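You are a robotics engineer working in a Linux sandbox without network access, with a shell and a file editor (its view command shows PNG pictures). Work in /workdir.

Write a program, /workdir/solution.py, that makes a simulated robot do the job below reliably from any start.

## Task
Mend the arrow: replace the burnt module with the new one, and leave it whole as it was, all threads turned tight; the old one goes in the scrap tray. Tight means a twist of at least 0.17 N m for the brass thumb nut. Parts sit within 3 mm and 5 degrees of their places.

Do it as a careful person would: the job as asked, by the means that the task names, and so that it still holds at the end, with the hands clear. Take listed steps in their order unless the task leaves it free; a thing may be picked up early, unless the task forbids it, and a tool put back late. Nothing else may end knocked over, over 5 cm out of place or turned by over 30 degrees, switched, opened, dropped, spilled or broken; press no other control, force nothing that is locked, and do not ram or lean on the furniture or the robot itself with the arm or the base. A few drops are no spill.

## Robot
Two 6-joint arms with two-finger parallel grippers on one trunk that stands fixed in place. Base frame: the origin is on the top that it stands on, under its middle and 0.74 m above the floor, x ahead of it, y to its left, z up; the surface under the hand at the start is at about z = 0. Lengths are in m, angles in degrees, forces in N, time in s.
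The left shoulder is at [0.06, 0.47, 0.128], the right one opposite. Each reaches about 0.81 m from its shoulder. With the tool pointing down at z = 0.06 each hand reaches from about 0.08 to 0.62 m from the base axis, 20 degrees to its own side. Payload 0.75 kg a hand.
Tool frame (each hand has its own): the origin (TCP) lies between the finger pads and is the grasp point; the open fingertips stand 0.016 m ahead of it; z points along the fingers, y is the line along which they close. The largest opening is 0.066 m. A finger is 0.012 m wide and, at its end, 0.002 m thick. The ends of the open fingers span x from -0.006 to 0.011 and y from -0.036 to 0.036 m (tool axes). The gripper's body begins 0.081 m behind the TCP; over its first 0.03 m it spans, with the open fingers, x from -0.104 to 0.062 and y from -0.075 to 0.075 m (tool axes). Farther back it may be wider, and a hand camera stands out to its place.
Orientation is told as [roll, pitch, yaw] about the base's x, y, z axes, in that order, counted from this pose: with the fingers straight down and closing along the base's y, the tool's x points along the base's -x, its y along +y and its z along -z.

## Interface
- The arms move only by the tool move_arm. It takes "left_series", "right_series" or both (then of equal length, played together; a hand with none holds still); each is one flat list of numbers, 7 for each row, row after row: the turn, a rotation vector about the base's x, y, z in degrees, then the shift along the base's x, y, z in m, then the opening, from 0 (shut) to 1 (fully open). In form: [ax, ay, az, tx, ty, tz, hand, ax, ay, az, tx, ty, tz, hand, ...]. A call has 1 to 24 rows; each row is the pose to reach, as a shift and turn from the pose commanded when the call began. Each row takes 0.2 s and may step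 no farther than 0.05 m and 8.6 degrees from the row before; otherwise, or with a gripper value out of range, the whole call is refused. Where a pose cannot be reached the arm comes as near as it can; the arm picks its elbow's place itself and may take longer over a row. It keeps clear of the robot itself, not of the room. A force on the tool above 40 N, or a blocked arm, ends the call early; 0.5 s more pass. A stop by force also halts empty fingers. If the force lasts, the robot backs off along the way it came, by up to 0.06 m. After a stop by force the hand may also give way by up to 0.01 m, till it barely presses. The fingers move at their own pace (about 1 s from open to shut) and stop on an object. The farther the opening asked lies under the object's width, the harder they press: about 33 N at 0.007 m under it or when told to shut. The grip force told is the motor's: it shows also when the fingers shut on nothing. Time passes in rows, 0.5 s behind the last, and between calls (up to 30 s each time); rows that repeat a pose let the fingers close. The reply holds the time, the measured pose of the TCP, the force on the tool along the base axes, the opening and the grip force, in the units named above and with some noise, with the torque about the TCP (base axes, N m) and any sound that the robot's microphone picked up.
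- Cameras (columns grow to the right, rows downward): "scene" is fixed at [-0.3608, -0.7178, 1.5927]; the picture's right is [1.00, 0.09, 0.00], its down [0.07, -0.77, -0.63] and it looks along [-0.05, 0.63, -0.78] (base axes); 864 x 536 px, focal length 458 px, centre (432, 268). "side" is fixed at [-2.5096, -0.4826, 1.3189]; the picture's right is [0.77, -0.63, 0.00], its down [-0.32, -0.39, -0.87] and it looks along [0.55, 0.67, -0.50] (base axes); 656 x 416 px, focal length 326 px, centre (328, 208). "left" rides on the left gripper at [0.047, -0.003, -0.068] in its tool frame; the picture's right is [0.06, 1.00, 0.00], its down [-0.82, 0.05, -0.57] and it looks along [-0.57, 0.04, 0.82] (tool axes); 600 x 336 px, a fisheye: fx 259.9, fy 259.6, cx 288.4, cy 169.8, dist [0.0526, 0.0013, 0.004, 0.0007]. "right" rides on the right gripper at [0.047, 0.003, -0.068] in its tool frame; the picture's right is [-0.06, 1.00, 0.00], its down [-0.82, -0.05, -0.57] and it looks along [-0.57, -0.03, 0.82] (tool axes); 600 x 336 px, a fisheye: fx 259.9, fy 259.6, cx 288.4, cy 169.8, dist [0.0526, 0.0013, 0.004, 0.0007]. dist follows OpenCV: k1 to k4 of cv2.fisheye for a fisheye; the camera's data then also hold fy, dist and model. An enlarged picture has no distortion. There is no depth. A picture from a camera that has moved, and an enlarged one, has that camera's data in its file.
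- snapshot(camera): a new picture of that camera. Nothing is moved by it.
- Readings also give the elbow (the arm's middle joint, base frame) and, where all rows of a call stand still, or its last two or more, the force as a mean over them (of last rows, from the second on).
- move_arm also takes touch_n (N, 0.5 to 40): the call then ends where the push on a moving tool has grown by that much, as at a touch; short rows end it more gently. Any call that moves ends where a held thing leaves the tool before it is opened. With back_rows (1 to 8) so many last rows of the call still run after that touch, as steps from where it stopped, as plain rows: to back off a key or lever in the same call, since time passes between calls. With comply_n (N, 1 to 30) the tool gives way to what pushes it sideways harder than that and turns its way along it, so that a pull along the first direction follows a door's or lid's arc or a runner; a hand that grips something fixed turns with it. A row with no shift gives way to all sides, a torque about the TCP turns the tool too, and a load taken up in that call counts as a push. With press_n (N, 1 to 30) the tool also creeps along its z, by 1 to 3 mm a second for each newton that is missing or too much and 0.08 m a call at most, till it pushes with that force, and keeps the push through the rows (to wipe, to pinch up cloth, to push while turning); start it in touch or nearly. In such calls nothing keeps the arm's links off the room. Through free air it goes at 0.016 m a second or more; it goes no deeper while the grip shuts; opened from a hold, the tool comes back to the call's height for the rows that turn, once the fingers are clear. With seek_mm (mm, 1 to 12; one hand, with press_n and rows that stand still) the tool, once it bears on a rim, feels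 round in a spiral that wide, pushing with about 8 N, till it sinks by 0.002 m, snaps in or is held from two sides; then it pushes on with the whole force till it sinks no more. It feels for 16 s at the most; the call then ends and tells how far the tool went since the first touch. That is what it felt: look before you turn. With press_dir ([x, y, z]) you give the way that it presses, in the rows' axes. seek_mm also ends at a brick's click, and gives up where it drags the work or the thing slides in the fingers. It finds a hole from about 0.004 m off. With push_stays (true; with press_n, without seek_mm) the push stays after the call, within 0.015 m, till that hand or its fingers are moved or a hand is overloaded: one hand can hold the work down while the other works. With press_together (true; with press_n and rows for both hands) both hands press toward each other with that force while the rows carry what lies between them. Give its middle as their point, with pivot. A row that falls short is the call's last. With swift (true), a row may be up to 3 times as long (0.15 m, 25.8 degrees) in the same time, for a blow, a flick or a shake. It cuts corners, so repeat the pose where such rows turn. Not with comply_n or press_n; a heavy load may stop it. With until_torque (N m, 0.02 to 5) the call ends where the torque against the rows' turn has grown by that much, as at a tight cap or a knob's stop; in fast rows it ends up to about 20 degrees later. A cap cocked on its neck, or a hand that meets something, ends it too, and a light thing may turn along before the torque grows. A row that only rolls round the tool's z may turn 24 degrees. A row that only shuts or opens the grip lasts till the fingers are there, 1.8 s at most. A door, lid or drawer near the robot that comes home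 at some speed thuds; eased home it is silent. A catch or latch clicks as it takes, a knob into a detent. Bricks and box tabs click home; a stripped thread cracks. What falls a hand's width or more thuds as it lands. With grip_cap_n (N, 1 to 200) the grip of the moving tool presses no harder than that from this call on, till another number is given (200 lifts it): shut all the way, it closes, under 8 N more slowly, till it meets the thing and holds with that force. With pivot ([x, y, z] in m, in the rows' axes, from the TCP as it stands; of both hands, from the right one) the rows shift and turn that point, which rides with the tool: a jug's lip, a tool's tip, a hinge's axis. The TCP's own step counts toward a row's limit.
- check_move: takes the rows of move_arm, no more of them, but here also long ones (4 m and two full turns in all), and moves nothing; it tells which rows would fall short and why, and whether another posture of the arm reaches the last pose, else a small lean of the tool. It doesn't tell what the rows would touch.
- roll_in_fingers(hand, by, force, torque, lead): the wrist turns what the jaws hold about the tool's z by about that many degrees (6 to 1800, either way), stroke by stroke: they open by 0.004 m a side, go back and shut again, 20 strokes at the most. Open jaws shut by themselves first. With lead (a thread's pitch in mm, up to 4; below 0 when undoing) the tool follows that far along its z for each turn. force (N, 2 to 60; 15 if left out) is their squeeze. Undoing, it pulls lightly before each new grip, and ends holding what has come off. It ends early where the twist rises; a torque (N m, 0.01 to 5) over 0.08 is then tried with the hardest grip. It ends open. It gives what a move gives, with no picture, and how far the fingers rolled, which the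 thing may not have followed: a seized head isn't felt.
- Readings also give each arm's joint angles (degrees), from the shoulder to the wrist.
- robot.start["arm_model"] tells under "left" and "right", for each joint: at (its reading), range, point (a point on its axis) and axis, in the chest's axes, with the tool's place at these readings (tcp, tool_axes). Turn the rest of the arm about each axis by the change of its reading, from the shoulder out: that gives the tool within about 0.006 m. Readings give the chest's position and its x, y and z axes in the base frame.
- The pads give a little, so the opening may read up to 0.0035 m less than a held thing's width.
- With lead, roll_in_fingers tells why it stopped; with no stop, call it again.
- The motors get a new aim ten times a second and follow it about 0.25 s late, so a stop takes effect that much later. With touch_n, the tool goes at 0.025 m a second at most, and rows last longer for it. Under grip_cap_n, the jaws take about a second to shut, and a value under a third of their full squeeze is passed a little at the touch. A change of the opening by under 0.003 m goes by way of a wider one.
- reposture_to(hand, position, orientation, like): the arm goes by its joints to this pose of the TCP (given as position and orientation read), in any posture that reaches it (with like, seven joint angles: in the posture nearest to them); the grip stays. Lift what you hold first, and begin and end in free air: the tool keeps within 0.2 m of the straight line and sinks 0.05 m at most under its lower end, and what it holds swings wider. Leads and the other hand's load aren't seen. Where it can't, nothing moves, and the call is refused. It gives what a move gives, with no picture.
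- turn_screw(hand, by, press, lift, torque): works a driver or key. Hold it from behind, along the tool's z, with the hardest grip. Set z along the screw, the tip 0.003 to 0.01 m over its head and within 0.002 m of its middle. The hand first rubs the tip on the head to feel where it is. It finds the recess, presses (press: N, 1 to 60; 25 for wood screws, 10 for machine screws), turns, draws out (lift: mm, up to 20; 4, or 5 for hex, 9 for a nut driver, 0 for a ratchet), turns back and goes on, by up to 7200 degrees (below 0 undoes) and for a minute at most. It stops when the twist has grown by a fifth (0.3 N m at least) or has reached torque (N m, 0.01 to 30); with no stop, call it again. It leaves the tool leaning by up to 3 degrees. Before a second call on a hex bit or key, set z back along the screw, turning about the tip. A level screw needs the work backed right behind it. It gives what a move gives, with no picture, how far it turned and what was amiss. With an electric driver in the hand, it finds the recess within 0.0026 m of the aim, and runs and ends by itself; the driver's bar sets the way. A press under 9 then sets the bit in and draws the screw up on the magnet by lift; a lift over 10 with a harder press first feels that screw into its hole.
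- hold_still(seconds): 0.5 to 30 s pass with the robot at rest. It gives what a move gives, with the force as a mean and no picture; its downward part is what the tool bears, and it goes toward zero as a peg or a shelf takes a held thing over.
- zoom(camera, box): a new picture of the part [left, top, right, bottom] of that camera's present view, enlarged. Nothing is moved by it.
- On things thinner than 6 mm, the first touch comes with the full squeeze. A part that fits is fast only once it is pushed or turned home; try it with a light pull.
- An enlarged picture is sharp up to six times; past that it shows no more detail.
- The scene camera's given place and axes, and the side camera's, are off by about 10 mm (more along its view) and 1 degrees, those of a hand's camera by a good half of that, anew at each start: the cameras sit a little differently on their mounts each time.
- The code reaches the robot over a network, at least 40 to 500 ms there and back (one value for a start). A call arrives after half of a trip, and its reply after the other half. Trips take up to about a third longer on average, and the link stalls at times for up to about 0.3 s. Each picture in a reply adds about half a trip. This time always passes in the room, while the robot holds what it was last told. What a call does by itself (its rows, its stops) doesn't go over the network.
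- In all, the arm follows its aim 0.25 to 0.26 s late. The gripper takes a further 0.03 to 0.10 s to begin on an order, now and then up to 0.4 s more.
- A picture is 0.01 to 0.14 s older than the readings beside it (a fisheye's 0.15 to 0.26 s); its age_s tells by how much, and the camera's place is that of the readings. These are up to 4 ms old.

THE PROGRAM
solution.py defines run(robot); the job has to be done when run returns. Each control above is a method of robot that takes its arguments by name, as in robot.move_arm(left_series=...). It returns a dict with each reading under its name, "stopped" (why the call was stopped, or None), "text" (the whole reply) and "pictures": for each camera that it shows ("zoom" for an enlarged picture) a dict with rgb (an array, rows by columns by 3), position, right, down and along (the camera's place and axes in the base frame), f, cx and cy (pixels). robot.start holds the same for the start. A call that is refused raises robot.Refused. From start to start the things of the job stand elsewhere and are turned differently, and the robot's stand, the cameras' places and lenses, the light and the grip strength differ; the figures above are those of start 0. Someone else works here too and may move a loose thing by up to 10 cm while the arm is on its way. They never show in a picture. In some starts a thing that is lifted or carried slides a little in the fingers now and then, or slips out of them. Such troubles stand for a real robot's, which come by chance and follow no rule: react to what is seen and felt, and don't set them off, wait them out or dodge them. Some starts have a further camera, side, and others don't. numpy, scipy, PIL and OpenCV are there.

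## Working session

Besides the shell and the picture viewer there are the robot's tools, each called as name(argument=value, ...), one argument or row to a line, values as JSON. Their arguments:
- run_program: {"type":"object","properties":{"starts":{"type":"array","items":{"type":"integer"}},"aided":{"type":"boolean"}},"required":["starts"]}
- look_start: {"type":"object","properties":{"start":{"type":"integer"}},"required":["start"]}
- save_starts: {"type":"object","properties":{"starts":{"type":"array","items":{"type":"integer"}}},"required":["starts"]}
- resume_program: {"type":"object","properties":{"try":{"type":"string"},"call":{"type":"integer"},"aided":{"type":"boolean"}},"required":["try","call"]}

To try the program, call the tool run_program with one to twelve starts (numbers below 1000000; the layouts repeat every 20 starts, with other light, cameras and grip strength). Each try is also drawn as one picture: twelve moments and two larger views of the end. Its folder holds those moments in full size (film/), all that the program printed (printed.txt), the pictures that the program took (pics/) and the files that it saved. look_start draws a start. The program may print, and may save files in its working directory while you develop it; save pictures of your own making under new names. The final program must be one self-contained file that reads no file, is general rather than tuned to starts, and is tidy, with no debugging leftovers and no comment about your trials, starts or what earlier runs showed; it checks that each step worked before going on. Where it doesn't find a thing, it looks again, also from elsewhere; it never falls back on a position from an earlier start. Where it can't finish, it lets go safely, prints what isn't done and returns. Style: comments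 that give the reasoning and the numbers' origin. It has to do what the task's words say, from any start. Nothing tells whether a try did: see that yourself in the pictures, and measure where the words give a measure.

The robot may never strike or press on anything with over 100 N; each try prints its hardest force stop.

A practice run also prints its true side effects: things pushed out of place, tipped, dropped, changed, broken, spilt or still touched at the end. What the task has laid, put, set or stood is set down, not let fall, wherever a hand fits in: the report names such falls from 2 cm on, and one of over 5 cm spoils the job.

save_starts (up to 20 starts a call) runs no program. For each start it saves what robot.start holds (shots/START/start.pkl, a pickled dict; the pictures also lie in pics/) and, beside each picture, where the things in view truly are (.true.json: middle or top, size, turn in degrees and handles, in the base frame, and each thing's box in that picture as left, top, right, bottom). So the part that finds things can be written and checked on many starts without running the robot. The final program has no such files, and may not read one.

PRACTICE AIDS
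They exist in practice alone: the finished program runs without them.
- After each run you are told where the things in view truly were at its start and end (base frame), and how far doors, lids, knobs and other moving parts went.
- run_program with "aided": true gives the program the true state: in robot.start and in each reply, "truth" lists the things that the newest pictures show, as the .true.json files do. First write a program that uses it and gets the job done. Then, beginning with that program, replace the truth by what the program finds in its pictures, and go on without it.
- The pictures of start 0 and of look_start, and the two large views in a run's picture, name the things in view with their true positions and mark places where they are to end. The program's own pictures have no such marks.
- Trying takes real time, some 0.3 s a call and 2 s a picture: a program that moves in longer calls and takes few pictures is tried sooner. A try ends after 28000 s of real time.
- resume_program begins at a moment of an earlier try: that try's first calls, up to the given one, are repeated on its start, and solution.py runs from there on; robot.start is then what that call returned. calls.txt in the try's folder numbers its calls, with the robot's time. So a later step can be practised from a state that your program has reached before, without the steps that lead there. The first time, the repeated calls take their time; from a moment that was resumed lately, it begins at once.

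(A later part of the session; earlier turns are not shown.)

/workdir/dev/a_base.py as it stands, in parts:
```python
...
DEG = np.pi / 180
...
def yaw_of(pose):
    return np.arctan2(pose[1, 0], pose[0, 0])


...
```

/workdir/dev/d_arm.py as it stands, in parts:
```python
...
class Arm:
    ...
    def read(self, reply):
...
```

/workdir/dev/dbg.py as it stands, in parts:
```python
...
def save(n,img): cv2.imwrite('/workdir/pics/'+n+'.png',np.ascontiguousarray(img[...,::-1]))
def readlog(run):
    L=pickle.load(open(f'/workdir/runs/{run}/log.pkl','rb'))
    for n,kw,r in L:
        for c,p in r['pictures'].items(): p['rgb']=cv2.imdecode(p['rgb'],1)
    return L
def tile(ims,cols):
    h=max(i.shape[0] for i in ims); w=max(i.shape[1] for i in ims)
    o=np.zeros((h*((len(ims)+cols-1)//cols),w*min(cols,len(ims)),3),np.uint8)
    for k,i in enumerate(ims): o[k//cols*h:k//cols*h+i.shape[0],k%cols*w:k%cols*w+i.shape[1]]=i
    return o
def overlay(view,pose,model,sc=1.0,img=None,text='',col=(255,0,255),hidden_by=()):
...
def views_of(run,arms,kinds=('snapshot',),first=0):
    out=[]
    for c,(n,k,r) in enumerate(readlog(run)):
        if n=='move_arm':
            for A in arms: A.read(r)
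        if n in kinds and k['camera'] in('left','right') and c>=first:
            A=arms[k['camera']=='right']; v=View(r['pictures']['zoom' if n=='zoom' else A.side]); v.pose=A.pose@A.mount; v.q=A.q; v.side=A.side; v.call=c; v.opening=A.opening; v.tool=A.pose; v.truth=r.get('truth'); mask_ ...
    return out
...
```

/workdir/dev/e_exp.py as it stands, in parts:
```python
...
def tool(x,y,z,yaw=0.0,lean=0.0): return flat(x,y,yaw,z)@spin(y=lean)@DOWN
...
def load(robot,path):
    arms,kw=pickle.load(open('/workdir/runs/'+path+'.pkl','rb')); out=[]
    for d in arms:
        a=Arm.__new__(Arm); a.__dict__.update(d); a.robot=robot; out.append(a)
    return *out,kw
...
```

```bash
cd /workdir/dev; cat e_exp.py logger.py lib.py dbg.py
```

```text
from scipy.optimize import least_squares
np.set_printoptions(suppress=True,linewidth=200,precision=2)
def tool(x,y,z,yaw=0.0,lean=0.0): return flat(x,y,yaw,z)@spin(y=lean)@DOWN
def calibrate(arm,sightings,board,sure):
    def misses(x):
        b=board@flat(*x[6:]); o=[]
        for q,seen,cov in sightings:
            d=gap(inverse(b)@arm.kinematics(q+x[:6])[0]@arm.mount@seen,np.eye(4))
            o.append(d/np.sqrt(np.diag(cov)+np.array([.5*MM]*3+[.15*DEG]*3)**2))
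        return np.r_[np.concatenate(o),x[:6]/(np.array([1,1.2,1.2,3,3,3])*DEG)/3,x[6:]/sure]
    s=least_squares(misses,np.r_[arm.offset,0,0,0],loss='soft_l1',x_scale=.01)
    arm.offset=s.x[:6]; print('offset',arm.offset/DEG,'res',s.fun[:-9].reshape(-1,6).std(0))
    return board@flat(*s.x[6:])
def setup(robot):
    L,R=Arm(robot,'left'),Arm(robot,'right')
    R.move(tool(.26,-.22,.2,0,20*DEG)); L.move(tool(.24,.2,.2,0,20*DEG))
    st=View(robot.start['pictures']['left']); v=L.look(); 
    L.mount,fit=find_mount([(st,robot.start['left_opening']),(v,L.opening),(L.look([135,30,465,336]),L.opening)],L.mount); print(fit.share,L.mount[:3,3]*1000)
    v=L.look()
    for g in board_guesses(v):
        fit=fit_edges([(v,board_model)],g,[.02,.02,.03,.1,.1,.1],.06); print('guess',g[:3,3],yaw_of(g)/DEG,fit.share,fit.count,fit.pose[:3,3])
        if fit.share>.6: break
    S=[(v.q,inverse(v.pose)@fit.pose,fit.covariance)]
    B=calibrate(L,S,flat(*fit.pose[:2,3],yaw_of(fit.pose)),np.array([.1,.1,1]))
    for P in (tool(.02,0,.14,np.pi/2,10*DEG),tool(-.03,.0,.10,np.pi/2-.8,10*DEG),tool(.075,-.02,.10,np.pi/2,0)):
        L.move(B@P); print('miss',gap(B@P,L.pose)*1000)
        v=L.look(); fit=fit_edges([(v,board_model)],B,[.01,.01,.01,.05,.05,.05],.04,[(B@HOOD_SEAT,HOOD_SIZE)]); print(fit.share,fit.count,gap(fit.pose,B)*1000)
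        S.append((v.q,inverse(v.pose)@fit.pose,fit.covariance)); B=calibrate(L,S,B,np.array([.1,.1,1]))
    print('board',B[:3,3]*1000,yaw_of(B)/DEG)
    return L,R,B
def relook(L,B,hid=True):
    v=L.look(); fit=fit_edges([(v,board_model)],B,[.003,.003,.001,.005,.005,.02],.02,[(B@HOOD_SEAT,HOOD_SIZE)] if hid else []); print('relook',round(fit.share,2),fit.count,gap(fit.pose,B)*1000); return fit.pose
def rel(L,B,P): return gap(inverse(B)@L.pose,P)*[1000,1000,1000,57.3,57.3,57.3]
import pickle
def roll(L,q6,grip=None,**kw):
    c=L.q+L.lead; d=q6*DEG-c[5]; n=int(abs(d)/DEG/20)+1
    L.send([c+np.eye(6)[5]*d*k/n for k in list(range(1,n+1))+[n]],grip,**kw)
    L.lead=np.clip(L.lead,-DEAD_BAND,DEAD_BAND)
def truth(robot,names=('nut','board','hood','module')):
    return [(t['name'][-6:],t['centre'],t['yaw'],t['tilt']) for t in robot.log[-1][2].get('truth',[]) if any(n in t['name'] for n in names)]
def keep(robot,name,L,R,**kw):
    n=len(robot.log)-1; print('CHECKPOINT',name,'call',n)
    pickle.dump(([{k:v for k,v in a.__dict__.items() if k not in('robot','reply')} for a in (L,R)],kw),open(name+'.pkl','wb'))
def load(robot,path):
    arms,kw=pickle.load(open('/workdir/runs/'+path+'.pkl','rb')); out=[]
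    for d in arms:
        a=Arm.__new__(Arm); a.__dict__.update(d); a.robot=robot; out.append(a)
    return *out,kw
def leaning(x,y,z,psi,theta,rho):
    # tips at x,y,z; wrist towards heading psi, by theta from upright; rho=0: fisheye on the lower side
    return shift(x,y,z)@spin(z=psi)@spin(y=theta)@spin(z=np.pi)@DOWN@spin(z=rho)@shift(z=-.016)
def rows_to(A,*poses):
    o=A.kinematics(A.command)[0]; sag=A.command-A.q-A.lead; rows=[]
    for P in poses:
        q=A.posture(P)
        if q is None: return None
        d=gap(A.kinematics(q+sag)[0],o); rows+=[*(d[3:]/DEG),*d[:3],A.grip]
    return [float(v) for v in rows]
def calibrate2(arms,S,board):
    def misses(x):
        b=board@flat(*x[12:]); o=[]
        for i,q,seen,cov in S:
            d=gap(inverse(b)@arms[i].kinematics(q+x[6*i:6*i+6])[0]@arms[i].mount@seen,np.eye(4))
            o.append(d/np.sqrt(np.diag(cov)+np.array([.5*MM]*3+[.15*DEG]*3)**2))
        return np.r_[np.concatenate(o),x[:12]/(np.array([1,1.2,1.2,3,3,3]*2)*DEG)/3,x[12:]/[.1,.1,1]]
    s=least_squares(misses,np.r_[arms[0].offset,arms[1].offset,0,0,0],loss='soft_l1',x_scale=.01)
    arms[0].offset=s.x[:6]; arms[1].offset=s.x[6:12]; print('offset',s.x[:12]/DEG,'res',s.fun[:-15].reshape(-1,6).std(0))
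    return board@flat(*s.x[12:])
U=np.array([1000]*3+[57.3]*3)
def sight(A,i,B,S,wide=False,hid=()):
    v=A.look(); v.doubt=np.array([.012]*3+[3.5*DEG]*3)*(1 if wide else .25); fit=locate([(v,board_model)],B,[.002,.002,.001,.003,.003,.01],hid); print('sight',i,round(fit.share,2),fit.count,gap(fit.pose,B)*U)
    if fit.share>.75: S.append((i,v.q,inverse(v.pose)@fit.pose,fit.covariance))
    return fit
def relook(L,B,hid=()):
    v=L.look(); v.doubt=np.array([.001]*3+[.3*DEG]*3); fit=locate([(v,board_model)],B,[.002,.002,.0005,.002,.002,.01],hid); print('relook',round(fit.share,2),fit.count,gap(fit.pose,B)*U); return fit.pose
def push(A,F,n=4,base=None,**kw):
    J=A.kinematics(A.q+A.offset)[1]; dq=J[:3].T@np.array(F,float)/STIFFNESS
    c=A.q+A.lead if base is None else base
    A.send([c+dq*k/n for k in list(range(1,n+1))+[n,n]],None,**kw)
def tr(robot,name):
    for n,k,r in robot.log[::-1]:
        for t in r.get('truth',[]):
            if t['name']==name and 'centre' in t: return flat(*t['centre'][:2],t['yaw']*DEG,t['foot_top_z'][0])
def zoom_at(A,point,radius):
    v=View(A.robot.start['pictures'][A.side]) if A.side in A.robot.start.get('pictures',{}) else A.v0
    v.pose=A.pose@A.mount; c=v.pixels(np.array(point,float)); h=float(np.clip(v.focal[0]*radius/norm(point-v.pose[:3,3]),30,160)); c=np.clip(c,h,v.size-h)
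    return A.look([int(c[0]-h),int(c[1]-h),int(c[0]-h)+int(2*h),int(c[1]-h)+int(2*h)])
def down(A,P,depth=.012,n=4):
    A.send([q+A.lead for q in A.line(A.q,shift(z=-depth)@P,.002)],None,touch_n=n); print('down',bool(A.reply['stopped']),gap(A.pose,P)*U,A.reply.get('heard'))
import pickle as _pk, time as _tm, cv2 as _cv
class Logged:
    def __init__(s,robot):
        s._r=robot; s.start=robot.start; s.Refused=robot.Refused; s.log=[('start',{},s._pack(robot.start))]
    def _pack(s,r):
        o={k:v for k,v in r.items() if k!='pictures'}
        o['pictures']={c:{k:(_cv.imencode('.png',v)[1] if k=='rgb' else v) for k,v in p.items()} for c,p in r.get('pictures',{}).items() if c not in('scene','side')}
        return o
    def __getattr__(s,n):
        f=getattr(s._r,n)
        def g(**kw):
            r=f(**kw); s.log.append((n,kw,s._pack(r))); return r
        return g
    def dump(s):
        _pk.dump(s.log,open('log.pkl','wb'))
_run=run
def run(robot):
    r=Logged(robot)
    try: _run(r)
    finally: r.dump()
for f in ('a_base','b_vision','c_things','d_arm','dbg'): exec(open('/workdir/dev/'+f+'.py').read())
import pickle
class Fake:
    def __init__(s,L): s.start=L[0][2]
def cmds(L,side):
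    A=Arm(Fake(L),side); C=frame(DOWN[:3,:3],A.pose[:3,3]); out=[]
    for i,(n,kw,r) in enumerate(L):
        if n=='move_arm' and kw.get(side+'_series'):
            s=np.array(kw[side+'_series']).reshape(-1,7)
            C=frame(spin(*s[-1,:3]*DEG)[:3,:3]@C[:3,:3],C[:3,3]+s[-1,3:6])
            q0=A.q; A.read(r); qc=A.joints_for(C,A.q)
            out.append((i,q0,A.q,qc,r))
    return out
import pickle, cv2, numpy as np
np.set_printoptions(suppress=True,linewidth=200,precision=2)
def save(n,img): cv2.imwrite('/workdir/pics/'+n+'.png',np.ascontiguousarray(img[...,::-1]))
def readlog(run):
    L=pickle.load(open(f'/workdir/runs/{run}/log.pkl','rb'))
    for n,kw,r in L:
        for c,p in r['pictures'].items(): p['rgb']=cv2.imdecode(p['rgb'],1)
    return L
def tile(ims,cols):
    h=max(i.shape[0] for i in ims); w=max(i.shape[1] for i in ims)
    o=np.zeros((h*((len(ims)+cols-1)//cols),w*min(cols,len(ims)),3),np.uint8)
    for k,i in enumerate(ims): o[k//cols*h:k//cols*h+i.shape[0],k%cols*w:k%cols*w+i.shape[1]]=i
    return o
def overlay(view,pose,model,sc=1.0,img=None,text='',col=(255,0,255),hidden_by=()):
    if img is None:
        img=np.clip(view.rgb*210,0,255).astype(np.uint8); img[view.masked,2]=90
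        img=cv2.resize(img,None,fx=sc,fy=sc,interpolation=cv2.INTER_CUBIC)
    if model is not None:
        rows=model(apply(inverse(pose),view.pose[:3,3])); P=apply(pose,rows[:,:3]); uv=view.pixels(P); ok=view.shows(uv)
        for box in hidden_by: ok&=~behind_box(view.pose[:3,3],P,*box,margin=.0015)
        if ok.any():
            rows=rows[ok]; uv=uv[ok]
            q,n,w=seek_edges(view,inverse(view.pose)@pose,rows,0.006*view.focal[0]); good=(abs(((q-uv)*n).sum(1))/view.focal[0]<.004)&(w>.2)
            for p,g in zip((uv+.5)*sc-.5,good): cv2.circle(img,tuple(np.round(p*16).astype(int)),14,(0,255,0) if g else col,-1,cv2.LINE_AA,4)
    if text: cv2.putText(img,text,(4,img.shape[0]-6),0,.45,(255,255,0),1,cv2.LINE_AA)
    return img
def bundle(items,make,p0,sig,reaches=(.03,.02,.012,.008,.006,.006),posesig=(.01,.01,.01,.1,.1,.1)):
    # items: [views, pose, hidden(pose)->boxes, tag]; make(p,tag)->model ; rows must keep their count for fixed eye
    from scipy.optimize import least_squares
    names=list(p0); p=np.array([p0[k] for k in names],float); pp=p.copy(); sg=np.array([sig.get(k,5.) if isinstance(sig,dict) else sig for k in names])
    D=lambda p:dict(zip(names,p))
    for ang in reaches:
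        F=[]
        for k,(views,pose,hid,tag) in enumerate(items):
            for v in views:
                eye=apply(inverse(pose),v.pose[:3,3]); rows=make(D(p),tag)(eye); P=apply(pose,rows[:,:3]); keep=v.shows(v.pixels(P))
                for box in hid(pose): keep&=~behind_box(v.pose[:3,3],P,*box,margin=.001)
                if not keep.any(): continue
                spot,nrm,w=seek_edges(v,inverse(v.pose)@pose,rows[keep],ang*v.focal[0])
                G=[]
                for j in range(len(p)):
                    r2=make(D(p+np.eye(len(p))[j]*1e-3),tag)(eye)
                    G.append((r2[keep,:3]-rows[keep,:3])/1e-3 if len(r2)==len(rows) and abs(r2[:,:3]-rows[:,:3]).max()<1e-4 else np.zeros((keep.sum(),3)))
                F.append((k,v,rows[keep,:3],np.array(G),spot,nrm,w))
        n=len(p); x=np.zeros(n+6*len(items))
        def res(f,dp,six):
            k,v,P,G,spot,nrm,w=f
            return ((v.pixels(apply(items[k][1]@nudge(six),P+np.einsum('j,jni->ni',dp,G)))-spot)*nrm).sum(1)/v.focal[0]
        Js=[];rs=[]
        for f in F:
            r0=res(f,np.zeros(n),np.zeros(6)); J=np.zeros((len(r0),len(x)))
            for j in range(n): J[:,j]=(res(f,np.eye(n)[j]*1e-3,np.zeros(6))-r0)/1e-3
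            for j in range(6): J[:,n+6*f[0]+j]=(res(f,np.zeros(n),np.eye(6)[j]*1e-6)-r0)/1e-6
            Js.append(J); rs.append(r0)
        J=np.vstack(Js); r0=np.concatenate(rs); w0=np.concatenate([f[-1] for f in F]); pr=np.r_[1/sg**2,np.tile(1/np.array(posesig)**2,len(items))]; x0=np.r_[p-pp,np.zeros(len(x)-n)]
        for it in range(8):
            r=r0+J@x; sc=max(.002,ang/(1+it*.5)); w=w0/(1+(r/sc)**2)**2/sc**2/5; H=J.T@(J*w[:,None])+np.diag(pr)
            x=x-np.linalg.solve(H,J.T@(w*r)+pr*(x+x0))
        p=p+x[:n]
        for k in range(len(items)): items[k][1]=items[k][1]@nudge(x[n+6*k:n+6*k+6])
    r=r0+J@x; print('share',((abs(r)<.004)&(w0>.2)).mean(),'rms',np.sqrt(np.median(r[w0>.2]**2))*1.48)
    s=np.sqrt(np.diag(np.linalg.inv(H)))[:n]; print('  '.join(f'{k}={v:.2f}±{e:.2f}' for k,v,e in zip(names,p,s)))
    return D(p)
def views_of(run,arms,kinds=('snapshot',),first=0):
    out=[]
    for c,(n,k,r) in enumerate(readlog(run)):
        if n=='move_arm':
            for A in arms: A.read(r)
        if n in kinds and k['camera'] in('left','right') and c>=first:
            A=arms[k['camera']=='right']; v=View(r['pictures']['zoom' if n=='zoom' else A.side]); v.pose=A.pose@A.mount; v.q=A.q; v.side=A.side; v.call=c; v.opening=A.opening; v.tool=A.pose; v.truth=r.get('truth'); mask_fingers(v,A.mount,A.opening); out.append(v)
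    return out
def layouts():
    import json,glob; out=[]
    for s in range(20):
        T={}
        for f in glob.glob(f'/workdir/shots/{s}/pics/*.true.json'):
            d=json.load(open(f)); d=d if isinstance(d,list) else d.get('things',d)
            T.update({t['name']:flat(*t['centre'][:2],t['yaw']*DEG) for t in d if 'centre' in t})
        out.append(T)
    return out
class Start:
    def __init__(s,k): s.start=pickle.load(open(f'/workdir/shots/{k}/start.pkl','rb'))
```

```bash
cd /workdir/dev; for f in x4.py x6.py x7.py x8.py t13.py t15.py t17.py t19.py t20.py; do echo "#### $f"; cat $f; done; ls ../runs ../runs/019_start16; cat ../runs/019_start16/printed.txt
```

```text
#### x4.py
def run(robot):
    L,R,B=setup(robot)
    G=tool(.075,-.025,.059,np.pi/2)
    for dz in (.02,0):
        P=shift(z=dz)@G
        L.move(B@P,step=.005); k=L.settle(B@P); B=relook(L,B)
    L.set_grip(.65)
    for s in range(9):
        roll(L,-145)
        if s%2==0:
            p=L.pose; goal=flat(*(B@G)[:2,3],yaw_of(p@DOWN),.059+min(.006,.0008*s))@DOWN; L.settle(goal)
        L.set_grip(0.0,grip_cap_n=200)
        roll(L,145 if s<8 else 94)
        if s<8: L.set_grip(.65)
    L.look([170,20,430,280]); print(truth(robot))
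    L.move(shift(z=.02)@L.pose,step=.003); print(L.force)
    L.look([170,20,430,280]); print(truth(robot)); robot.zoom(camera='scene',box=[400,240,560,400])
    L.move(B@tool(.075,-.06,.10,np.pi/2)); L.look(); L.look([170,20,430,280])
    L.move(tool(.36,.17,.08,.4),tool(.36,.17,.03,.4)); L.settle(tool(.36,.17,.03,.4)); L.look(); print(truth(robot))
    print('before touch',L.q/DEG,L.force)
    L.send([q+L.lead for q in L.line(L.q,tool(.36,.17,-.005,.4),.002)],None,touch_n=4); print(L.reply['text'],L.pose[:3,3])
    L.look(); print(truth(robot))
    L.set_grip(.65); print('after open',L.q/DEG,L.force,L.pose[:3,3]); L.look([170,20,430,280])
    L.move(tool(.36,.17,.09,.4),step=.01); L.look(); print(truth(robot))
    H=tool(.075,0,.038,np.pi/2)
    L.move(B@shift(z=.06)@H,grip=1); B=relook(L,B); L.look([170,20,430,280])
    L.move(B@shift(z=.025)@H,step=.01); L.settle(B@shift(z=.025)@H); B=relook(L,B); L.look([170,0,430,260])
    L.move(B@H,step=.005); L.settle(B@H); B=relook(L,B)
    keep(robot,'athood',L,R,B=B)
    L.set_grip(0.,grip_cap_n=20); print(L.opening,rel(L,B,H)); L.look(); L.look([170,0,430,260])
    for dz in (.01,.025,.045):
        L.move(B@shift(z=dz)@H,step=.003); print(rel(L,B,shift(z=dz)@H),L.force,L.opening); L.look([135,0,465,330]); print(truth(robot))
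    robot.zoom(camera='scene',box=[400,240,560,400])
    L.move(tool(.37,.27,.09,.4),tool(.37,.27,.04,.4)); L.settle(tool(.37,.27,.04,.4))
    L.send([q+L.lead for q in L.line(L.q,tool(.37,.27,.005,.4),.002)],None,touch_n=4); print(L.reply['stopped'],L.pose[:3,3])
    L.set_grip(1.); L.move(tool(.37,.27,.09,.4),step=.01); L.look(); print(truth(robot))
    L.move(B@tool(.075,.0,.09,np.pi/2)); B=relook(L,B,False); L.look([170,20,430,280]); print([t for t in robot.log[-1][2]['truth'] if 'module' in t['name']])
    robot.zoom(camera='scene',box=[420,280,520,380])
    keep(robot,'open',L,R,B=B)
    L.move(B@tool(.075,.012,.06,np.pi/2)); L.look([170,0,430,260])
    L.move(B@tool(.075,.012,.07,0)); L.look([170,0,430,260])
#### x6.py
def run(robot):
    L,R,kw=load(robot,'010_start16/open'); B=kw['B']; S=[]
    for P in (tool(.075,-.02,.10,np.pi/2,0),tool(.02,0,.14,np.pi/2,10*DEG),tool(-.03,.0,.10,np.pi/2-.8,10*DEG),leaning(.05,.016,.07,np.pi,35*DEG,0)):
        L.move(B@P); sight(L,0,B,S)
    L.move(tool(.24,.38,.2))
    R.mount,fit=find_mount([(R.look(),R.opening),(R.look([135,30,465,336]),R.opening)],R.mount); print(fit.share,R.mount[:3,3]*1000)
    for k,P in enumerate((leaning(.11,0,.14,0,20*DEG,np.pi/2),leaning(.111,.016,.07,0,35*DEG,np.pi/2),leaning(.111,.016,.07,0,35*DEG,np.pi))):
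        R.move(B@P); sight(R,1,B,S,k==0); B=calibrate2((L,R),S,B)
    print(B[:3,3],yaw_of(B)/DEG,truth(robot))
    keep(robot,'both',L,R,B=B,S=S)
    H=leaning(.111,.016,.012,0,35*DEG,np.pi)
    R.move(B@shift(z=.02)@H,grip=0,step=.01); R.settle(B@shift(z=.02)@H,1*MM,2*MM); BR=relook(R,B)
    R.send([q+R.lead for q in R.line(R.q,BR@shift(z=-.015)@H,.002)],None,touch_n=4); print(R.reply['stopped'],rel(R,BR,H),R.force)
    R.look(); push(R,[0,0,-18]); print('pushed',rel(R,BR,H),R.force); R.look()
    G=leaning(.075,.016,.022,np.pi,35*DEG,0)
    L.move(B@shift(-.02,0,.04)@G,grip=.8); B=relook(L,B); L.move(B@shift(-.01,0,.015)@G,step=.005); L.settle(B@shift(-.01,0,.015)@G); B=relook(L,B)
    L.move(B@G,step=.003); L.settle(B@G); L.look([170,0,430,260]); print(rel(L,B,G),L.force)
    keep(robot,'held',L,R,B=B,S=S)
    L.set_grip(0.,grip_cap_n=200); print(L.opening,rel(L,B,G),L.force); robot.zoom(camera='scene',box=[400,240,560,400]); robot.zoom(camera='side',box=[200,120,400,260])
    for k in range(14):
        push(L,[0,0,2],n=1); L.look(); print(k,rel(L,B,G),L.force,R.force,L.opening,[l for l in L.reply['text'].split('\n') if 'sound' in l or 'click' in l],truth(robot,('board','burnt')))
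        if rel(L,B,G)[2]>12: break
    keep(robot,'pulled',L,R,B=B,S=S)
#### x7.py
def sounds(A): return [l for l in A.reply['text'].split('\n') if not l.startswith(('left','right','chest','clock'))]
def run(robot):
    L,R,kw=load(robot,'015_start16/both'); B=kw['B']; S=kw['S']
    H=leaning(.108,-.03,.012,-45*DEG,35*DEG,-45*DEG); print(R.posture(B@H)/DEG)
    R.move(B@shift(z=.07)@H,grip=0); R.move(B@shift(z=.02)@H,step=.01); R.settle(B@shift(z=.02)@H,1*MM,2*MM); BR=relook(R,B)
    R.move(BR@shift(z=.006)@H,step=.003); R.settle(BR@shift(z=.006)@H,1*MM,1.5*MM); print(rel(R,BR,H),R.force)
    for k in range(8):
        push(R,[0,0,-3],n=2); print('pushed',rel(R,BR,H),R.force)
    R.look()
    G=leaning(.075,.013,.0225,np.pi/2,30*DEG,0); print(L.posture(B@G)/DEG)
    L.move(B@shift(-.05,.03,.07)@G,grip=.6); L.move(B@shift(0,0,.025)@G,step=.01); L.settle(B@shift(0,0,.025)@G); B=relook(L,B)
    L.move(B@G,step=.003); L.settle(B@G); L.look([170,0,430,260]); print(rel(L,B,G),L.force)
    keep(robot,'held',L,R,B=B,S=S)
    L.set_grip(0.,grip_cap_n=200); print(L.opening,rel(L,B,G),L.force); robot.zoom(camera='side',box=[200,120,400,260])
    for k in range(24):
        push(L,[0,0,1],n=1); print(k,rel(L,B,G),L.force,L.torque,L.opening,sounds(L))
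        if rel(L,B,G)[2]>8: break
    L.look(); print(truth(robot,('board','burnt')))
    keep(robot,'pulled',L,R,B=B,S=S)
#### x8.py
def run(robot):
    L,R,kw=load(robot,'016_start16/pulled'); B=kw['B']; S=kw['S']
    L.v0=L.look(); R.v0=R.look()
    L.move(shift(z=.015)@L.pose,step=.005); L.move(B@shift(-.03,.02,.02)@inverse(B)@L.pose,B@shift(-.14,.03,.04)@inverse(B)@L.pose)
    R.send([R.q+R.lead*k/4 for k in (3,2,1,0,0)],None); R.move(B@shift(.02,0,.03)@inverse(B)@R.pose,step=.01); R.move(tool(.2,-.3,.2,0,20*DEG),grip=1)
    L.look(); L.look([170,0,430,260])
    G=leaning(0,-.003,.0105,np.pi/2,30*DEG,0)
    T=tr(robot,'scrap tray') ; T=flat(.276,-.152,82*DEG) if T is None else T
    M=flat(.272,-.142,19*DEG,.004)
    L.move(shift(z=.08)@M@G); L.look(); zoom_at(L,T[:3,3],.1); L.move(shift(z=.012)@M@G,step=.01); L.look(); down(L,M@G); L.set_grip(.6); L.move(shift(z=.08)@L.pose,step=.01); L.look(); zoom_at(L,T[:3,3],.08); print(truth(robot))
    for P in (tool(.075,0,.10,np.pi/2),tool(.075,.016,.068,np.pi/2),tool(.075,.03,.07,np.pi/2,-15*DEG),tool(.075,.016,.07,0),tool(.075,.016,.07,-np.pi/2),tool(.075,0,.07,-np.pi/4,25*DEG)):
        L.move(B@P,grip=1); sight(L,0,B,S); zoom_at(L,apply(B,[.075,.016,.014]),.036); zoom_at(L,apply(B,[.075,0,.014]),.07)
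    L.move(tool(.24,.3,.2))
    N=flat(.163,-.119,80*DEG); g=tool(0,0,.022,np.pi/2); print(R.posture(N@g),R.posture(N@spin(z=np.pi)@g)); g=spin(z=np.pi)@g
    for z in (.10,.04):
        R.move(shift(z=z)@N@g,grip=.7); R.look(); zoom_at(R,N[:3,3],.045)
    R.move(N@g,step=.005); R.settle(N@g); R.look([170,0,430,260]); R.set_grip(0.,grip_cap_n=20); print(R.opening); R.move(shift(z=.04)@N@g,step=.01); R.look(); R.look([170,0,430,260]); print(truth(robot))
    N=flat(.2,-.04,-100*DEG); R.move(shift(z=.04)@N@g); R.move(shift(z=.01)@N@g,step=.01); down(R,N@g); R.set_grip(.7); R.move(shift(z=.08)@R.pose,step=.01); R.look(); N=tr(robot,'new module'); print(truth(robot))
    R.move(tool(.2,-.3,.2,0,20*DEG),grip=1)
    g=tool(0,0,.024,np.pi/2)
    for z in (.10,.04):
        L.move(shift(z=z)@N@g,grip=.7); L.look(); zoom_at(L,N[:3,3],.045)
    L.move(N@g,step=.005); L.settle(N@g); L.look([170,0,430,260]); L.set_grip(0.,grip_cap_n=200); print(L.opening); L.move(shift(z=.05)@N@g,step=.01); L.look(); L.look([170,0,430,260]); print(truth(robot))
    K=B@shift(.075,.016,.012)@g
    L.move(shift(z=.045)@K); L.look(); L.look([170,0,430,260]); L.move(shift(z=.015)@K,step=.005); L.settle(shift(z=.015)@K); L.look(); L.look([170,0,430,260]); print(truth(robot))
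    del L.v0,R.v0; keep(robot,'over',L,R,B=B,S=S)
#### t13.py
exec(open('lib.py').read())
import json,glob,itertools
def leaning(x,y,z,psi,theta,rho): return shift(x,y,z)@spin(z=psi)@spin(y=theta)@spin(z=np.pi)@DOWN@spin(z=rho)@shift(z=-.016)
def boxes(op):
    o=op/2*1000; B=[(-6,9,-o-7,o+7,0,12),(-10,12,-o-12,o+12,12,25),(-17,17,-o-18,o+18,25,45),(-26,26,-o-25,o+25,45,85),(-20,20,-75,75,85,112),(-32,28,-35,35,85,140),(25,64,-12,12,78,102),(-116,-30,-24,24,103,145),(-40,40,-40,40,140,230)]
    B=np.array(B,float)/1000; lo=np.c_[B[:,0],B[:,2],.016-B[:,5]]; hi=np.c_[B[:,1],B[:,3],.016-B[:,4]]; return lo,hi
def pts(op):
    lo,hi=boxes(op); return np.vstack([grid(*[np.linspace(a,b,int((b-a)/.012)+2) for a,b in zip(l,h)]) for l,h in zip(lo,hi)])
PR=pts(0)
def dist(P,pose,op):
    lo,hi=boxes(op); p=apply(inverse(pose),P)[:,None]; return np.linalg.norm(np.maximum(np.maximum(lo-p,p-hi),0),axis=2).min()
lefts={'std':leaning(.075,.016,.020,-np.pi/2,0,0),'+y20':leaning(.075,.016,.020,np.pi/2,20*DEG,0),'+y30':leaning(.075,.016,.020,np.pi/2,30*DEG,0),'-y20':leaning(.075,.016,.020,-np.pi/2,20*DEG,0),'-y30':leaning(.075,.016,.020,-np.pi/2,30*DEG,0),'-x30':leaning(.072,.016,.020,np.pi,30*DEG,0),'-x40':leaning(.072,.016,.020,np.pi,40*DEG,0)}
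print(apply(lefts['std'],[.045,0,-.068]))
for name,Lp in lefts.items():
    op=.054 if 'x' in name else .036; res=[]
    for yp,psi,th,rho in itertools.product((-.04,-.02,0,.016,.035),(-60,-30,0,30,60),(25,35,45,55),(0,45,90,135,180,-135,-90,-45)):
        P=leaning(.111,yp,.012,psi*DEG,th*DEG,rho*DEG); W=apply(P,PR); far=PR[:,2]<-.055
        low=W[far,2].min()
        if low<.025: continue
        c=min(dist(W[PR[:,2]<-.02],shift(z=dz)@Lp,op) for dz in (0,.02,.04))
        res.append((round(c*1000),yp,psi,th,rho,round(low*1000)))
    print(name)
    for yp in (-.04,-.02,0,.016,.035): print('  ',sorted([r for r in res if r[1]==yp],reverse=True)[:4])
#### t15.py
exec(open('lib.py').read()); exec(open('e_exp.py').read())
L,R,kw=load(None,'014_start16/both'); B=kw['B']; R.offset=np.array([1.97,0.18,0.44,-5.75,-1.9,-0.35])*DEG; L.offset=np.array([0.8,1.26,-1.7,-2.62,0.76,-2.34])*DEG
B=flat(.2298,.15495,-63.24*DEG)@shift(.003)
V=views_of('014_start16',(L,R)); V=V[:4]+V[5:]
V+= [v for v in views_of('010_start16',(L,R)) if v.call<20]
def make(p,tag):
    def model(eye):
        rows=[box_outline(eye,np.array([240,132,p['h']])*MM,(LIGHT,1,.2),corner=12*MM,step=3*MM,axes=(0,1))]; up=np.array([0,0,1.])
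        ST=np.array([[(-68,p['sy']),(12,p['sy'])],[(-68,-p['sy']),(12,-p['sy'])],[(p['ax'],0),(p['ex'],47)],[(p['ax'],0),(p['ex'],-47)]])*MM
        for a,b in np.pad(ST,((0,0),(0,0),(0,1))):
            along=(b-a)/norm(b-a); side=np.cross(up,along)*p['r']*MM
            section=[side*np.cos(t)+up*(p['zc']+p['r']*np.sin(t))*MM for t in np.linspace(0,np.pi,9)]+[side+up*12*MM,up*12*MM-side]
            o=bar_outline(eye,a+along*12*MM,b-along*5*MM,section,(YELLOW,-1,.15),3*MM); rows.append(o[o[:,2]>20*MM])
        return np.vstack(rows)
    return model
items=[[[v],B.copy(),lambda P:[(P@HOOD_SEAT,HOOD_SIZE)] if v.call<20 and False else [],0] for v in V]
p=dict(h=12,sy=18,ax=-114,ex=-65,r=4,zc=24)
for it in items: it[0][0].doubt=np.array([.003]*3+[.02]*3); it[1]=locate([(it[0][0],make(p,0))],B,[.002]*3+[.01]*3).pose
p=bundle(items,make,p,5.)
for it in items: print(it[0][0].side,gap(it[1],B)*[1000,1000,1000,57.3,57.3,57.3])
save('m',tile([overlay(it[0][0],it[1],make(p,0)) for it in items],4))
#### t17.py
exec(open('lib.py').read()); exec(open('t13.py').read().split('lefts=')[0].split('\n',1)[1])
Ls=layouts(); R=Arm(Start(0),'right'); L=Arm(Start(0),'left')
def world(A,P,W):
    out=[]
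    for T in Ls:
        B=T['arrow sign board']; q=A.posture(B@P); w=apply(B,W); u=apply(inverse(T['arrow sign leaflet']),w)
        mast=(np.hypot(w[:,0],w[:,1])-np.interp(w[:,2],[.05,.06,.1,.11],[.052,.042,.042,.024])).min(); leaf=(-.0965+.505*u[:,2]-u[:,1]).min()
        out.append((-1 if q is None else abs(q[4])/DEG,mast*1000,leaf*1000))
    return np.array(out)
P24=pts(.036)
lefts={}
for flip in (0,1):
  for lam in (-30,-20,-10,0,10,20,30):
    P=leaning(.075,.016,.021,np.pi/2,lam*DEG,np.pi*(1-flip)); W=apply(P,P24); o=world(L,P,W); ok=(o[:,0]>20)&(o[:,1]>15)&(o[:,2]>20); lefts[flip,lam]=P,ok
    print(flip,lam,'fisheye y',round(apply(P,[.045,0,-.068])[1],3),'low',round(W[P24[:,2]<-.055,2].min()*1000),'bad',[(s,*o[s].round().astype(int).tolist()) for s in np.where(~ok)[0]])
rights=[]
for yp,psi,th,rho in itertools.product((-.05,-.035,-.02,0,.02,.035,.05),(-45,-30,-15,0,15,30,45),(30,35,40),(0,45,90,135,180,-135,-90,-45)):
    P=leaning(.108,yp,.012,psi*DEG,th*DEG,rho*DEG); W=apply(P,PR); low=W[PR[:,2]<-.055,2].min()
    if low<.028: continue
    c={k:min(dist(W[PR[:,2]<-.02],shift(z=dz)@v[0],.024) for dz in (0,.025))*1000 for k,v in lefts.items()}
    if max(c.values())>15: rights.append(((yp,psi,th,rho),c,world(R,P,W)))
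pickle.dump((lefts,rights),open('two.pkl','wb'))
#### t19.py
import pickle,numpy as np
lefts,rights=pickle.load(open('two.pkl','rb'))
for k,(P,okL) in lefts.items():
    best=np.zeros(20); tab=[]
    for par,c,o in rights:
        ok=(o[:,0]>15)&(o[:,1]>15)&(o[:,2]>20)&okL; best=np.maximum(best,ok*c[k])
        if c[k]>=15: tab.append((int(ok.sum()),round(c[k]),par))
    print(k,best.round().astype(int).tolist(),sorted(tab,reverse=True)[:3])
#### t20.py
exec(open('lib.py').read()); exec(open('t13.py').read().split('lefts=')[0].split('\n',1)[1])
Ls=layouts(); R=Arm(Start(0),'right'); L=Arm(Start(0),'left')
def world(A,P,W):
    out=[]
    for T in Ls:
        B=T['arrow sign board']; q=A.posture(B@P); w=apply(B,W); u=apply(inverse(T['arrow sign leaflet']),w)
        mast=(np.hypot(w[:,0],w[:,1])-np.interp(w[:,2],[.05,.06,.1,.11],[.052,.042,.042,.024])).min(); leaf=(-.0965+.505*u[:,2]-u[:,1]).min()
        out.append((-1 if q is None else abs(q[4])/DEG,mast*1000,leaf*1000))
    return np.array(out)

pulls={}
for name,P,op in [('w0',leaning(.075,.016,.021,np.pi/2,0,np.pi),.036),('w1',leaning(.075,.016,.021,np.pi/2,0,0),.036)]+[(f'l{t}_{r}',leaning(.077,.016,.022,0,t*DEG,r*DEG),.054) for t,r in ((30,0),(35,0),(40,0),(30,180),(35,180))]:
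    Q=pts(op); W=apply(P,Q); o=world(R,P,W); ok=(o[:,0]>20)&(o[:,1]>15)&(o[:,2]>20); pulls[name]=P,ok,op
    print(name,'low',round(W[Q[:,2]<-.055,2].min()*1000),'bad',[(int(s),*o[s].round().astype(int).tolist()) for s in np.where(~ok)[0]])
for x,th,rho in itertools.product((-.02,-.035,-.05),(0,15),(0,90,180,-90)):
    P=leaning(x,0,.012,np.pi,th*DEG,rho*DEG); W=apply(P,PR); o=world(L,P,W); ok=(o[:,0]>15)&(o[:,1]>15)&(o[:,2]>20)
    print(x,th,rho,{k:round(min(dist(W[PR[:,2]<-.02],shift(z=dz)@v[0],v[2]) for dz in (0,.025))*1000) for k,v in pulls.items()},[(int(s),*o[s].round().astype(int).tolist()) for s in np.where(~ok)[0]])
../runs:
002_start16
003_start16
004_start16
004_start2
004_start5
005_start16
006_start16
006_start2
007_start16
008_start16
009_start16
010_start16
011_start16
012_start16
013_start16
014_start16
015_start16
016_start16
017_start16
018_start16
019_start16

../runs/019_start16:
calls.txt
film
film.png
log.pkl
over.pkl
pics
printed.txt
solution.py
down True [ 0.25 -0.19  1.58 -0.37 -0.16 -0.02] None
[(' board', [0.227, 0.157, 0.024], -63.0, 0), ('y hood', [0.364, 0.267, 0.014], -67.0, 0), ('module', [0.163, -0.119, 0.01], 80.0, 0), ('mb nut', [0.355, 0.165, 0.007], -36.0, 0), ('module', [0.271, -0.143, 0.014], 19.0, 0)]
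sight 0 0.94 180 [ 0.96  1.34  0.58  0.11 -0.02 -0.21]
sight 0 0.9 122 [ 1.06  0.82  0.59  0.03  0.01 -0.12]
sight 0 0.95 138 [ 0.75  0.88  0.86 -0.15  0.2  -0.06]
sight 0 1.0 75 [ 1.5   0.92  0.32  0.06 -0.17 -0.13]
sight 0 0.95 135 [ 1.08  0.22 -0.4  -0.25 -0.23 -0.23]
sight 0 0.98 129 [ 1.5   0.74 -0.15 -0.34 -0.36 -0.22]
[ 1.24  0.22  2.01  0.11  0.94 -1.68] [1.24 0.22 2.01 0.11 0.94 1.46]
0.0182
[(' board', [0.227, 0.157, 0.024], -63.0, 0), ('y hood', [0.364, 0.267, 0.014], -67.0, 0), ('module', [0.156, -0.104, 0.043], 147.0, 89), ('mb nut', [0.355, 0.165, 0.007], -36.0, 0), ('module', [0.271, -0.143, 0.014], 19.0, 0)]
down True [ 2.26  2.54  2.74  2.6  -0.99  1.6 ] None
[(' board', [0.227, 0.157, 0.024], -63.0, 0), ('y hood', [0.364, 0.267, 0.014], -67.0, 0), ('module', [0.202, -0.039, 0.012], -98.0, 90), ('mb nut', [0.355, 0.165, 0.007], -36.0, 0), ('module', [0.271, -0.143, 0.014], 19.0, 0)]
0.0
[(' board', [0.227, 0.157, 0.024], -63.0, 0), ('y hood', [0.364, 0.267, 0.014], -67.0, 0), ('module', [0.15, -0.062, 0.012], -103.0, 90), ('mb nut', [0.355, 0.165, 0.007], -36.0, 0), ('module', [0.271, -0.143, 0.014], 19.0, 0)]
[(' board', [0.227, 0.157, 0.024], -63.0, 0), ('y hood', [0.364, 0.267, 0.014], -67.0, 0), ('module', [0.15, -0.062, 0.012], -103.0, 90), ('mb nut', [0.355, 0.165, 0.007], -36.0, 0), ('module', [0.271, -0.143, 0.014], 19.0, 0)]
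CHECKPOINT over call 112
```

View /workdir/start0/pics/000_scene.png

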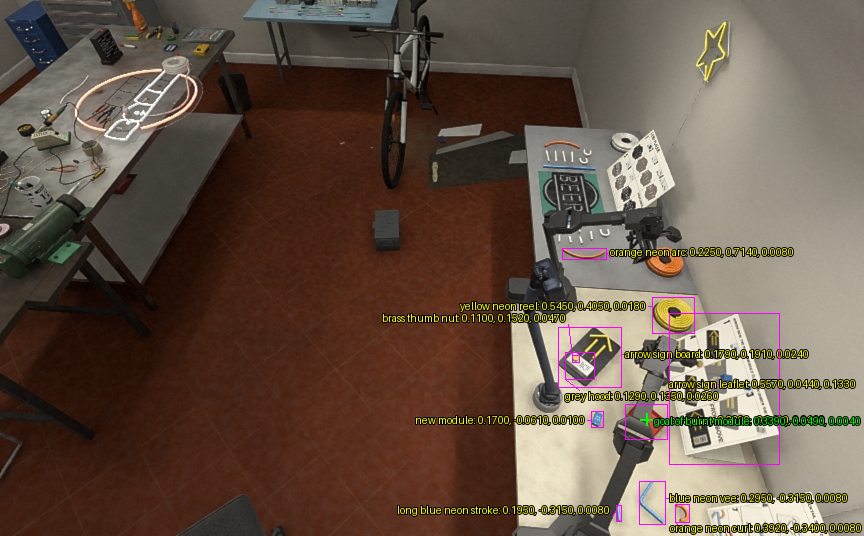

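```bash
cd /workdir/dev; ls ../runs/019_start16/pics | head -80; cat > t22.py <<'E'
exec(open('lib.py').read()); exec(open('e_exp.py').read())
L,R,kw=load(None,'016_start16/pulled'); B=kw['B']
print(L.offset/DEG,R.offset/DEG,B[:3,3],yaw_of(B)/DEG)
V=views_of('019_start16',(L,R),('snapshot','zoom'))
for k,v in enumerate(V): print(k,v.call,v.side,v.size,v.tool[:3,3]*1000,round(v.opening,4))
ims=[overlay(v,None,None,text=str(k)) for k,v in enumerate(V)]
ims=[cv2.resize(i,None,fx=.5,fy=.5,interpolation=cv2.INTER_AREA) for i in ims]
save('m',tile(ims[24:],6))
E
python3 t22.py
```

```text
256_left.json
256_left.png
257_left.json
257_left.png
258_right.json
258_right.png
265_left.json
265_left.png
266_zoom.json
266_zoom.png
269_left.json
269_left.png
270_zoom.json
270_zoom.png
272_left.json
272_left.png
276_left.json
276_left.png
277_zoom.json
277_zoom.png
280_left.json
280_left.png
281_zoom.json
281_zoom.png
283_zoom.json
283_zoom.png
285_left.json
285_left.png
286_zoom.json
286_zoom.png
287_zoom.json
287_zoom.png
289_left.json
289_left.png
290_zoom.json
290_zoom.png
291_zoom.json
291_zoom.png
293_left.json
293_left.png
294_zoom.json
294_zoom.png
295_zoom.json
295_zoom.png
297_left.json
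297_left.png
298_zoom.json
298_zoom.png
299_zoom.json
299_zoom.png
301_left.json
301_left.png
302_zoom.json
302_zoom.png
304_zoom.json
304_zoom.png
308_right.json
308_right.png
309_zoom.json
309_zoom.png
311_right.json
311_right.png
312_zoom.json
312_zoom.png
321_zoom.json
321_zoom.png
324_right.json
324_right.png
325_zoom.json
325_zoom.png
333_right.json
333_right.png
337_left.json
337_left.png
338_zoom.json
338_zoom.png
340_left.json
340_left.png
341_zoom.json
341_zoom.png
[ 0.65  0.06 -0.07 -2.5   0.18 -2.17] [ 2.58  0.82 -0.84 -6.14 -1.61  0.08] [ 0.23  0.16 -0.  ] -62.776476112431155
0 1 left [600 336] [281.04  97.23  46.2 ] 0.0228
1 2 right [600 336] [247.81  39.65  29.93] 0.0
2 9 left [600 336] [244.14 235.85 107.49] 0.0228
3 10 left [600 600] [244.14 235.85 107.49] 0.0228
4 12 left [600 336] [ 269.63 -134.43   93.98] 0.0228
5 13 left [600 600] [ 269.63 -134.43   93.98] 0.0228
6 15 left [600 336] [ 270.72 -137.31   40.76] 0.0228
7 19 left [600 336] [ 269.74 -134.67  101.48] 0.0399
8 20 left [600 600] [ 269.74 -134.67  101.48] 0.0399
9 23 left [600 336] [257.59  85.09 107.86] 0.0657
10 24 left [600 600] [257.59  85.09 107.86] 0.0657
11 25 left [600 600] [257.59  85.09 107.86] 0.0657
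12 27 left [600 336] [275.76 101.09  69.71] 0.0657
13 28 left [600 600] [275.76 101.09  69.71] 0.0657
14 29 left [600 600] [275.76 101.09  69.71] 0.0657
15 31 left [600 336] [287.23 104.65  68.81] 0.0657
16 32 left [600 600] [287.23 104.65  68.81] 0.0657
17 33 left [600 600] [287.23 104.65  68.81] 0.0657
18 35 left [600 336] [275.12  97.86  69.49] 0.0657
19 36 left [600 600] [275.12  97.86  69.49] 0.0657
20 37 left [600 600] [275.12  97.86  69.49] 0.0657
21 39 left [600 336] [273.42 102.62  66.27] 0.0657
22 40 left [600 600] [273.42 102.62  66.27] 0.0657
23 41 left [600 600] [273.42 102.62  66.27] 0.0657
24 43 left [600 336] [260.43  90.16  68.93] 0.0657
25 44 left [600 600] [260.43  90.16  68.93] 0.0657
26 45 left [600 600] [260.43  90.16  68.93] 0.0657
27 49 right [600 336] [ 197.54 -173.98  130.81] 0.0455
28 50 right [600 600] [ 197.54 -173.98  130.81] 0.0455
29 52 right [600 336] [ 180.43 -143.46   81.71] 0.0455
30 53 right [600 600] [ 180.43 -143.46   81.71] 0.0455
31 61 right [600 600] [ 162.91 -118.67   22.46] 0.0455
32 64 right [600 336] [ 158.16 -102.13   54.21] 0.0182
33 65 right [600 600] [ 158.16 -102.13   54.21] 0.0182
34 72 right [600 336] [210.99 -23.05  98.46] 0.0462
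35 76 left [600 336] [208.76 -37.83 112.79] 0.0459
36 77 left [600 600] [208.76 -37.83 112.79] 0.0459
37 79 left [600 336] [201.42 -38.61  63.43] 0.0459
38 80 left [600 600] [201.42 -38.61  63.43] 0.0459
39 92 left [600 600] [201.49 -38.11  22.87] 0.0459
40 95 left [600 336] [201.85 -39.07  68.58] 0.0
41 96 left [600 600] [201.85 -39.07  68.58] 0.0
42 98 left [600 336] [273.26  99.14  84.78] 0.0
43 99 left [600 600] [273.26  99.14  84.78] 0.0
44 111 left [600 336] [274.74  98.98  51.61] 0.0
45 112 left [600 600] [274.74  98.98  51.61] 0.0
```

```bash
cd /workdir/dev; cat > t22.py <<'E'
exec(open('lib.py').read())
Lg=readlog('019_start16')
for i in list(range(5,9))+list(range(46,72)):
    n,kw,r=Lg[i]
    if n!='move_arm': continue
    s=np.array(kw.get('right_series') or kw.get('left_series')).reshape(-1,7)
    print(i,list(kw),len(s),s[-1],r['stopped'],r['right_position'],r['right_joint angles'],[l for l in r['text'].split('\n') if not l.startswith(('left','right','chest','clock'))])
E
python3 t22.py
```

```text
5 ['right_series'] 5 [10.62 -5.21 -0.39  0.02  0.04  0.08  0.  ] None [0.2807, 0.0653, 0.0915] [66.5, 23.9, 0.0, 94.8, 11.3, 17.1, -52.8] []
6 ['right_series'] 7 [ 9.79 -4.55 -0.25  0.03  0.02  0.1   0.  ] None [0.3082, 0.0904, 0.1854] [64.6, 20.8, 0.0, 86.2, 14.5, 18.3, -57.1] []
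7 ['right_series'] 24 [-36.08  67.16 -83.38  -0.12  -0.33   0.04   1.  ] None [0.1934, -0.2338, 0.2465] [54.7, -11.0, 0.0, 99.5, 8.2, 100.6, 37.3] []
8 ['right_series'] 6 [-12.66  10.33 -17.14  -0.02  -0.05   0.01   1.  ] None [0.1764, -0.2834, 0.2586] [48.0, -11.9, 0.0, 101.1, 12.2, 114.2, 51.2] []
46 ['left_series'] 24 [-22.11 -14.61 106.82  -0.02   0.21   0.14   1.  ] None [0.1763, -0.2839, 0.259] [47.9, -12.1, 0.0, 101.3, 12.2, 114.2, 51.4] []
47 ['left_series'] 2 [0. 0. 0. 0. 0. 0. 1.] None [0.1763, -0.2839, 0.259] [47.9, -12.1, 0.0, 101.3, 12.3, 114.2, 51.4] []
48 ['right_series'] 10 [ -3.91 -20.39 -14.25   0.01   0.11  -0.12   0.7 ] None [0.1873, -0.1807, 0.1324] [65.2, 2.7, 0.0, 106.2, 1.6, 83.1, 81.7] []
51 ['right_series'] 6 [ 7.64 -4.56 -3.09 -0.01  0.03 -0.05  0.7 ] None [0.1736, -0.1522, 0.0824] [69.7, 4.0, 0.0, 114.0, 1.2, 64.2, 88.8] []
54 ['right_series'] 16 [ 0.57 -0.99  0.91 -0.    0.01 -0.04  0.7 ] None [0.1715, -0.1448, 0.0396] [70.8, 9.1, 0.0, 116.8, 0.7, 55.8, 89.5] []
55 ['right_series'] 11 [ 1.66  0.59  0.98  0.    0.02 -0.01  0.7 ] None [0.171, -0.1328, 0.0252] [71.1, 12.0, 0.0, 115.9, 1.5, 52.7, 88.6] []
56 ['right_series'] 7 [ 0.88  1.87  0.5  -0.    0.01 -0.    0.7 ] None [0.1657, -0.1261, 0.0236] [71.1, 12.8, 0.0, 115.1, 4.1, 52.6, 86.4] []
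57 ['right_series'] 5 [ 0.26  1.21  1.2  -0.    0.    0.    0.7 ] None [0.1609, -0.1247, 0.0248] [71.1, 12.8, 0.0, 115.0, 5.9, 53.0, 83.6] []
58 ['right_series'] 2 [-0.43  0.69 -0.36 -0.   -0.    0.    0.7 ] None [0.1593, -0.1266, 0.0249] [71.1, 12.8, 0.0, 114.9, 6.1, 53.8, 83.6] []
59 ['right_series'] 2 [-0.08 -0.03  0.29 -0.   -0.   -0.    0.7 ] None [0.1594, -0.1265, 0.025] [71.1, 12.8, 0.0, 114.9, 6.1, 53.8, 83.6] []
60 ['right_series'] 2 [-0.02  0.01  0.4  -0.   -0.   -0.    0.7 ] None [0.1593, -0.1266, 0.0251] [71.0, 12.8, 0.0, 114.9, 6.5, 53.9, 83.1] []
62 ['right_series', 'grip_cap_n'] 6 [ 0.37 -0.11 -0.17 -0.    0.    0.    0.  ] None [0.1598, -0.1262, 0.0253] [71.0, 12.8, 0.0, 114.9, 6.4, 53.8, 83.3] []
63 ['right_series'] 6 [ 3.01  2.22  2.35 -0.01  0.02  0.04  0.  ] None [0.1543, -0.1091, 0.0576] [71.0, 11.2, 0.0, 110.0, 9.5, 59.5, 80.5] []
66 ['right_series'] 24 [ 40.9  -41.05 157.7    0.04   0.07  -0.01   0.  ] None [0.1854, -0.0396, 0.0553] [61.6, 18.0, 0.0, 106.2, 38.5, 49.4, -115.1] []
67 ['right_series'] 4 [ 3.77 -3.24 13.18  0.    0.01 -0.    0.  ] None [0.1889, -0.0339, 0.054] [60.7, 20.7, 0.0, 102.4, 38.8, 53.8, -129.4] []
68 ['right_series'] 7 [-16.63 -16.68   1.73   0.01   0.    -0.01   0.  ] None [0.202, -0.033, 0.0474] [68.6, 24.4, 0.0, 91.7, 8.8, 61.0, -104.9] []
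69 ['right_series', 'touch_n'] 19 [-4.74 -1.35 -4.13 -0.   -0.02 -0.03  0.  ] stopped in row 18 (right hand): the force on the tool changed by as much as was asked; the commanded pose now lies on the row's line, as far along as the tool got [0.2013, -0.046, 0.0279] [69.3, 25.1, 0.0, 94.5, 6.0, 59.3, -99.8] ["stopped in row 18 (right hand): the force on the tool changed by as much as was asked; the commanded pose now lies on the row's line, as far along as the tool got"]
70 ['right_series'] 6 [ 0.36 -0.16 -0.19  0.    0.    0.    0.7 ] None [0.2008, -0.0472, 0.028] [69.3, 25.0, 0.0, 94.5, 6.0, 59.7, -99.8] []
71 ['right_series'] 11 [ 0.31 -0.47 -0.48  0.01  0.02  0.08  0.7 ] None [0.2086, -0.0316, 0.1013] [69.3, 22.7, 0.0, 83.1, 4.9, 73.4, -97.7] []
```

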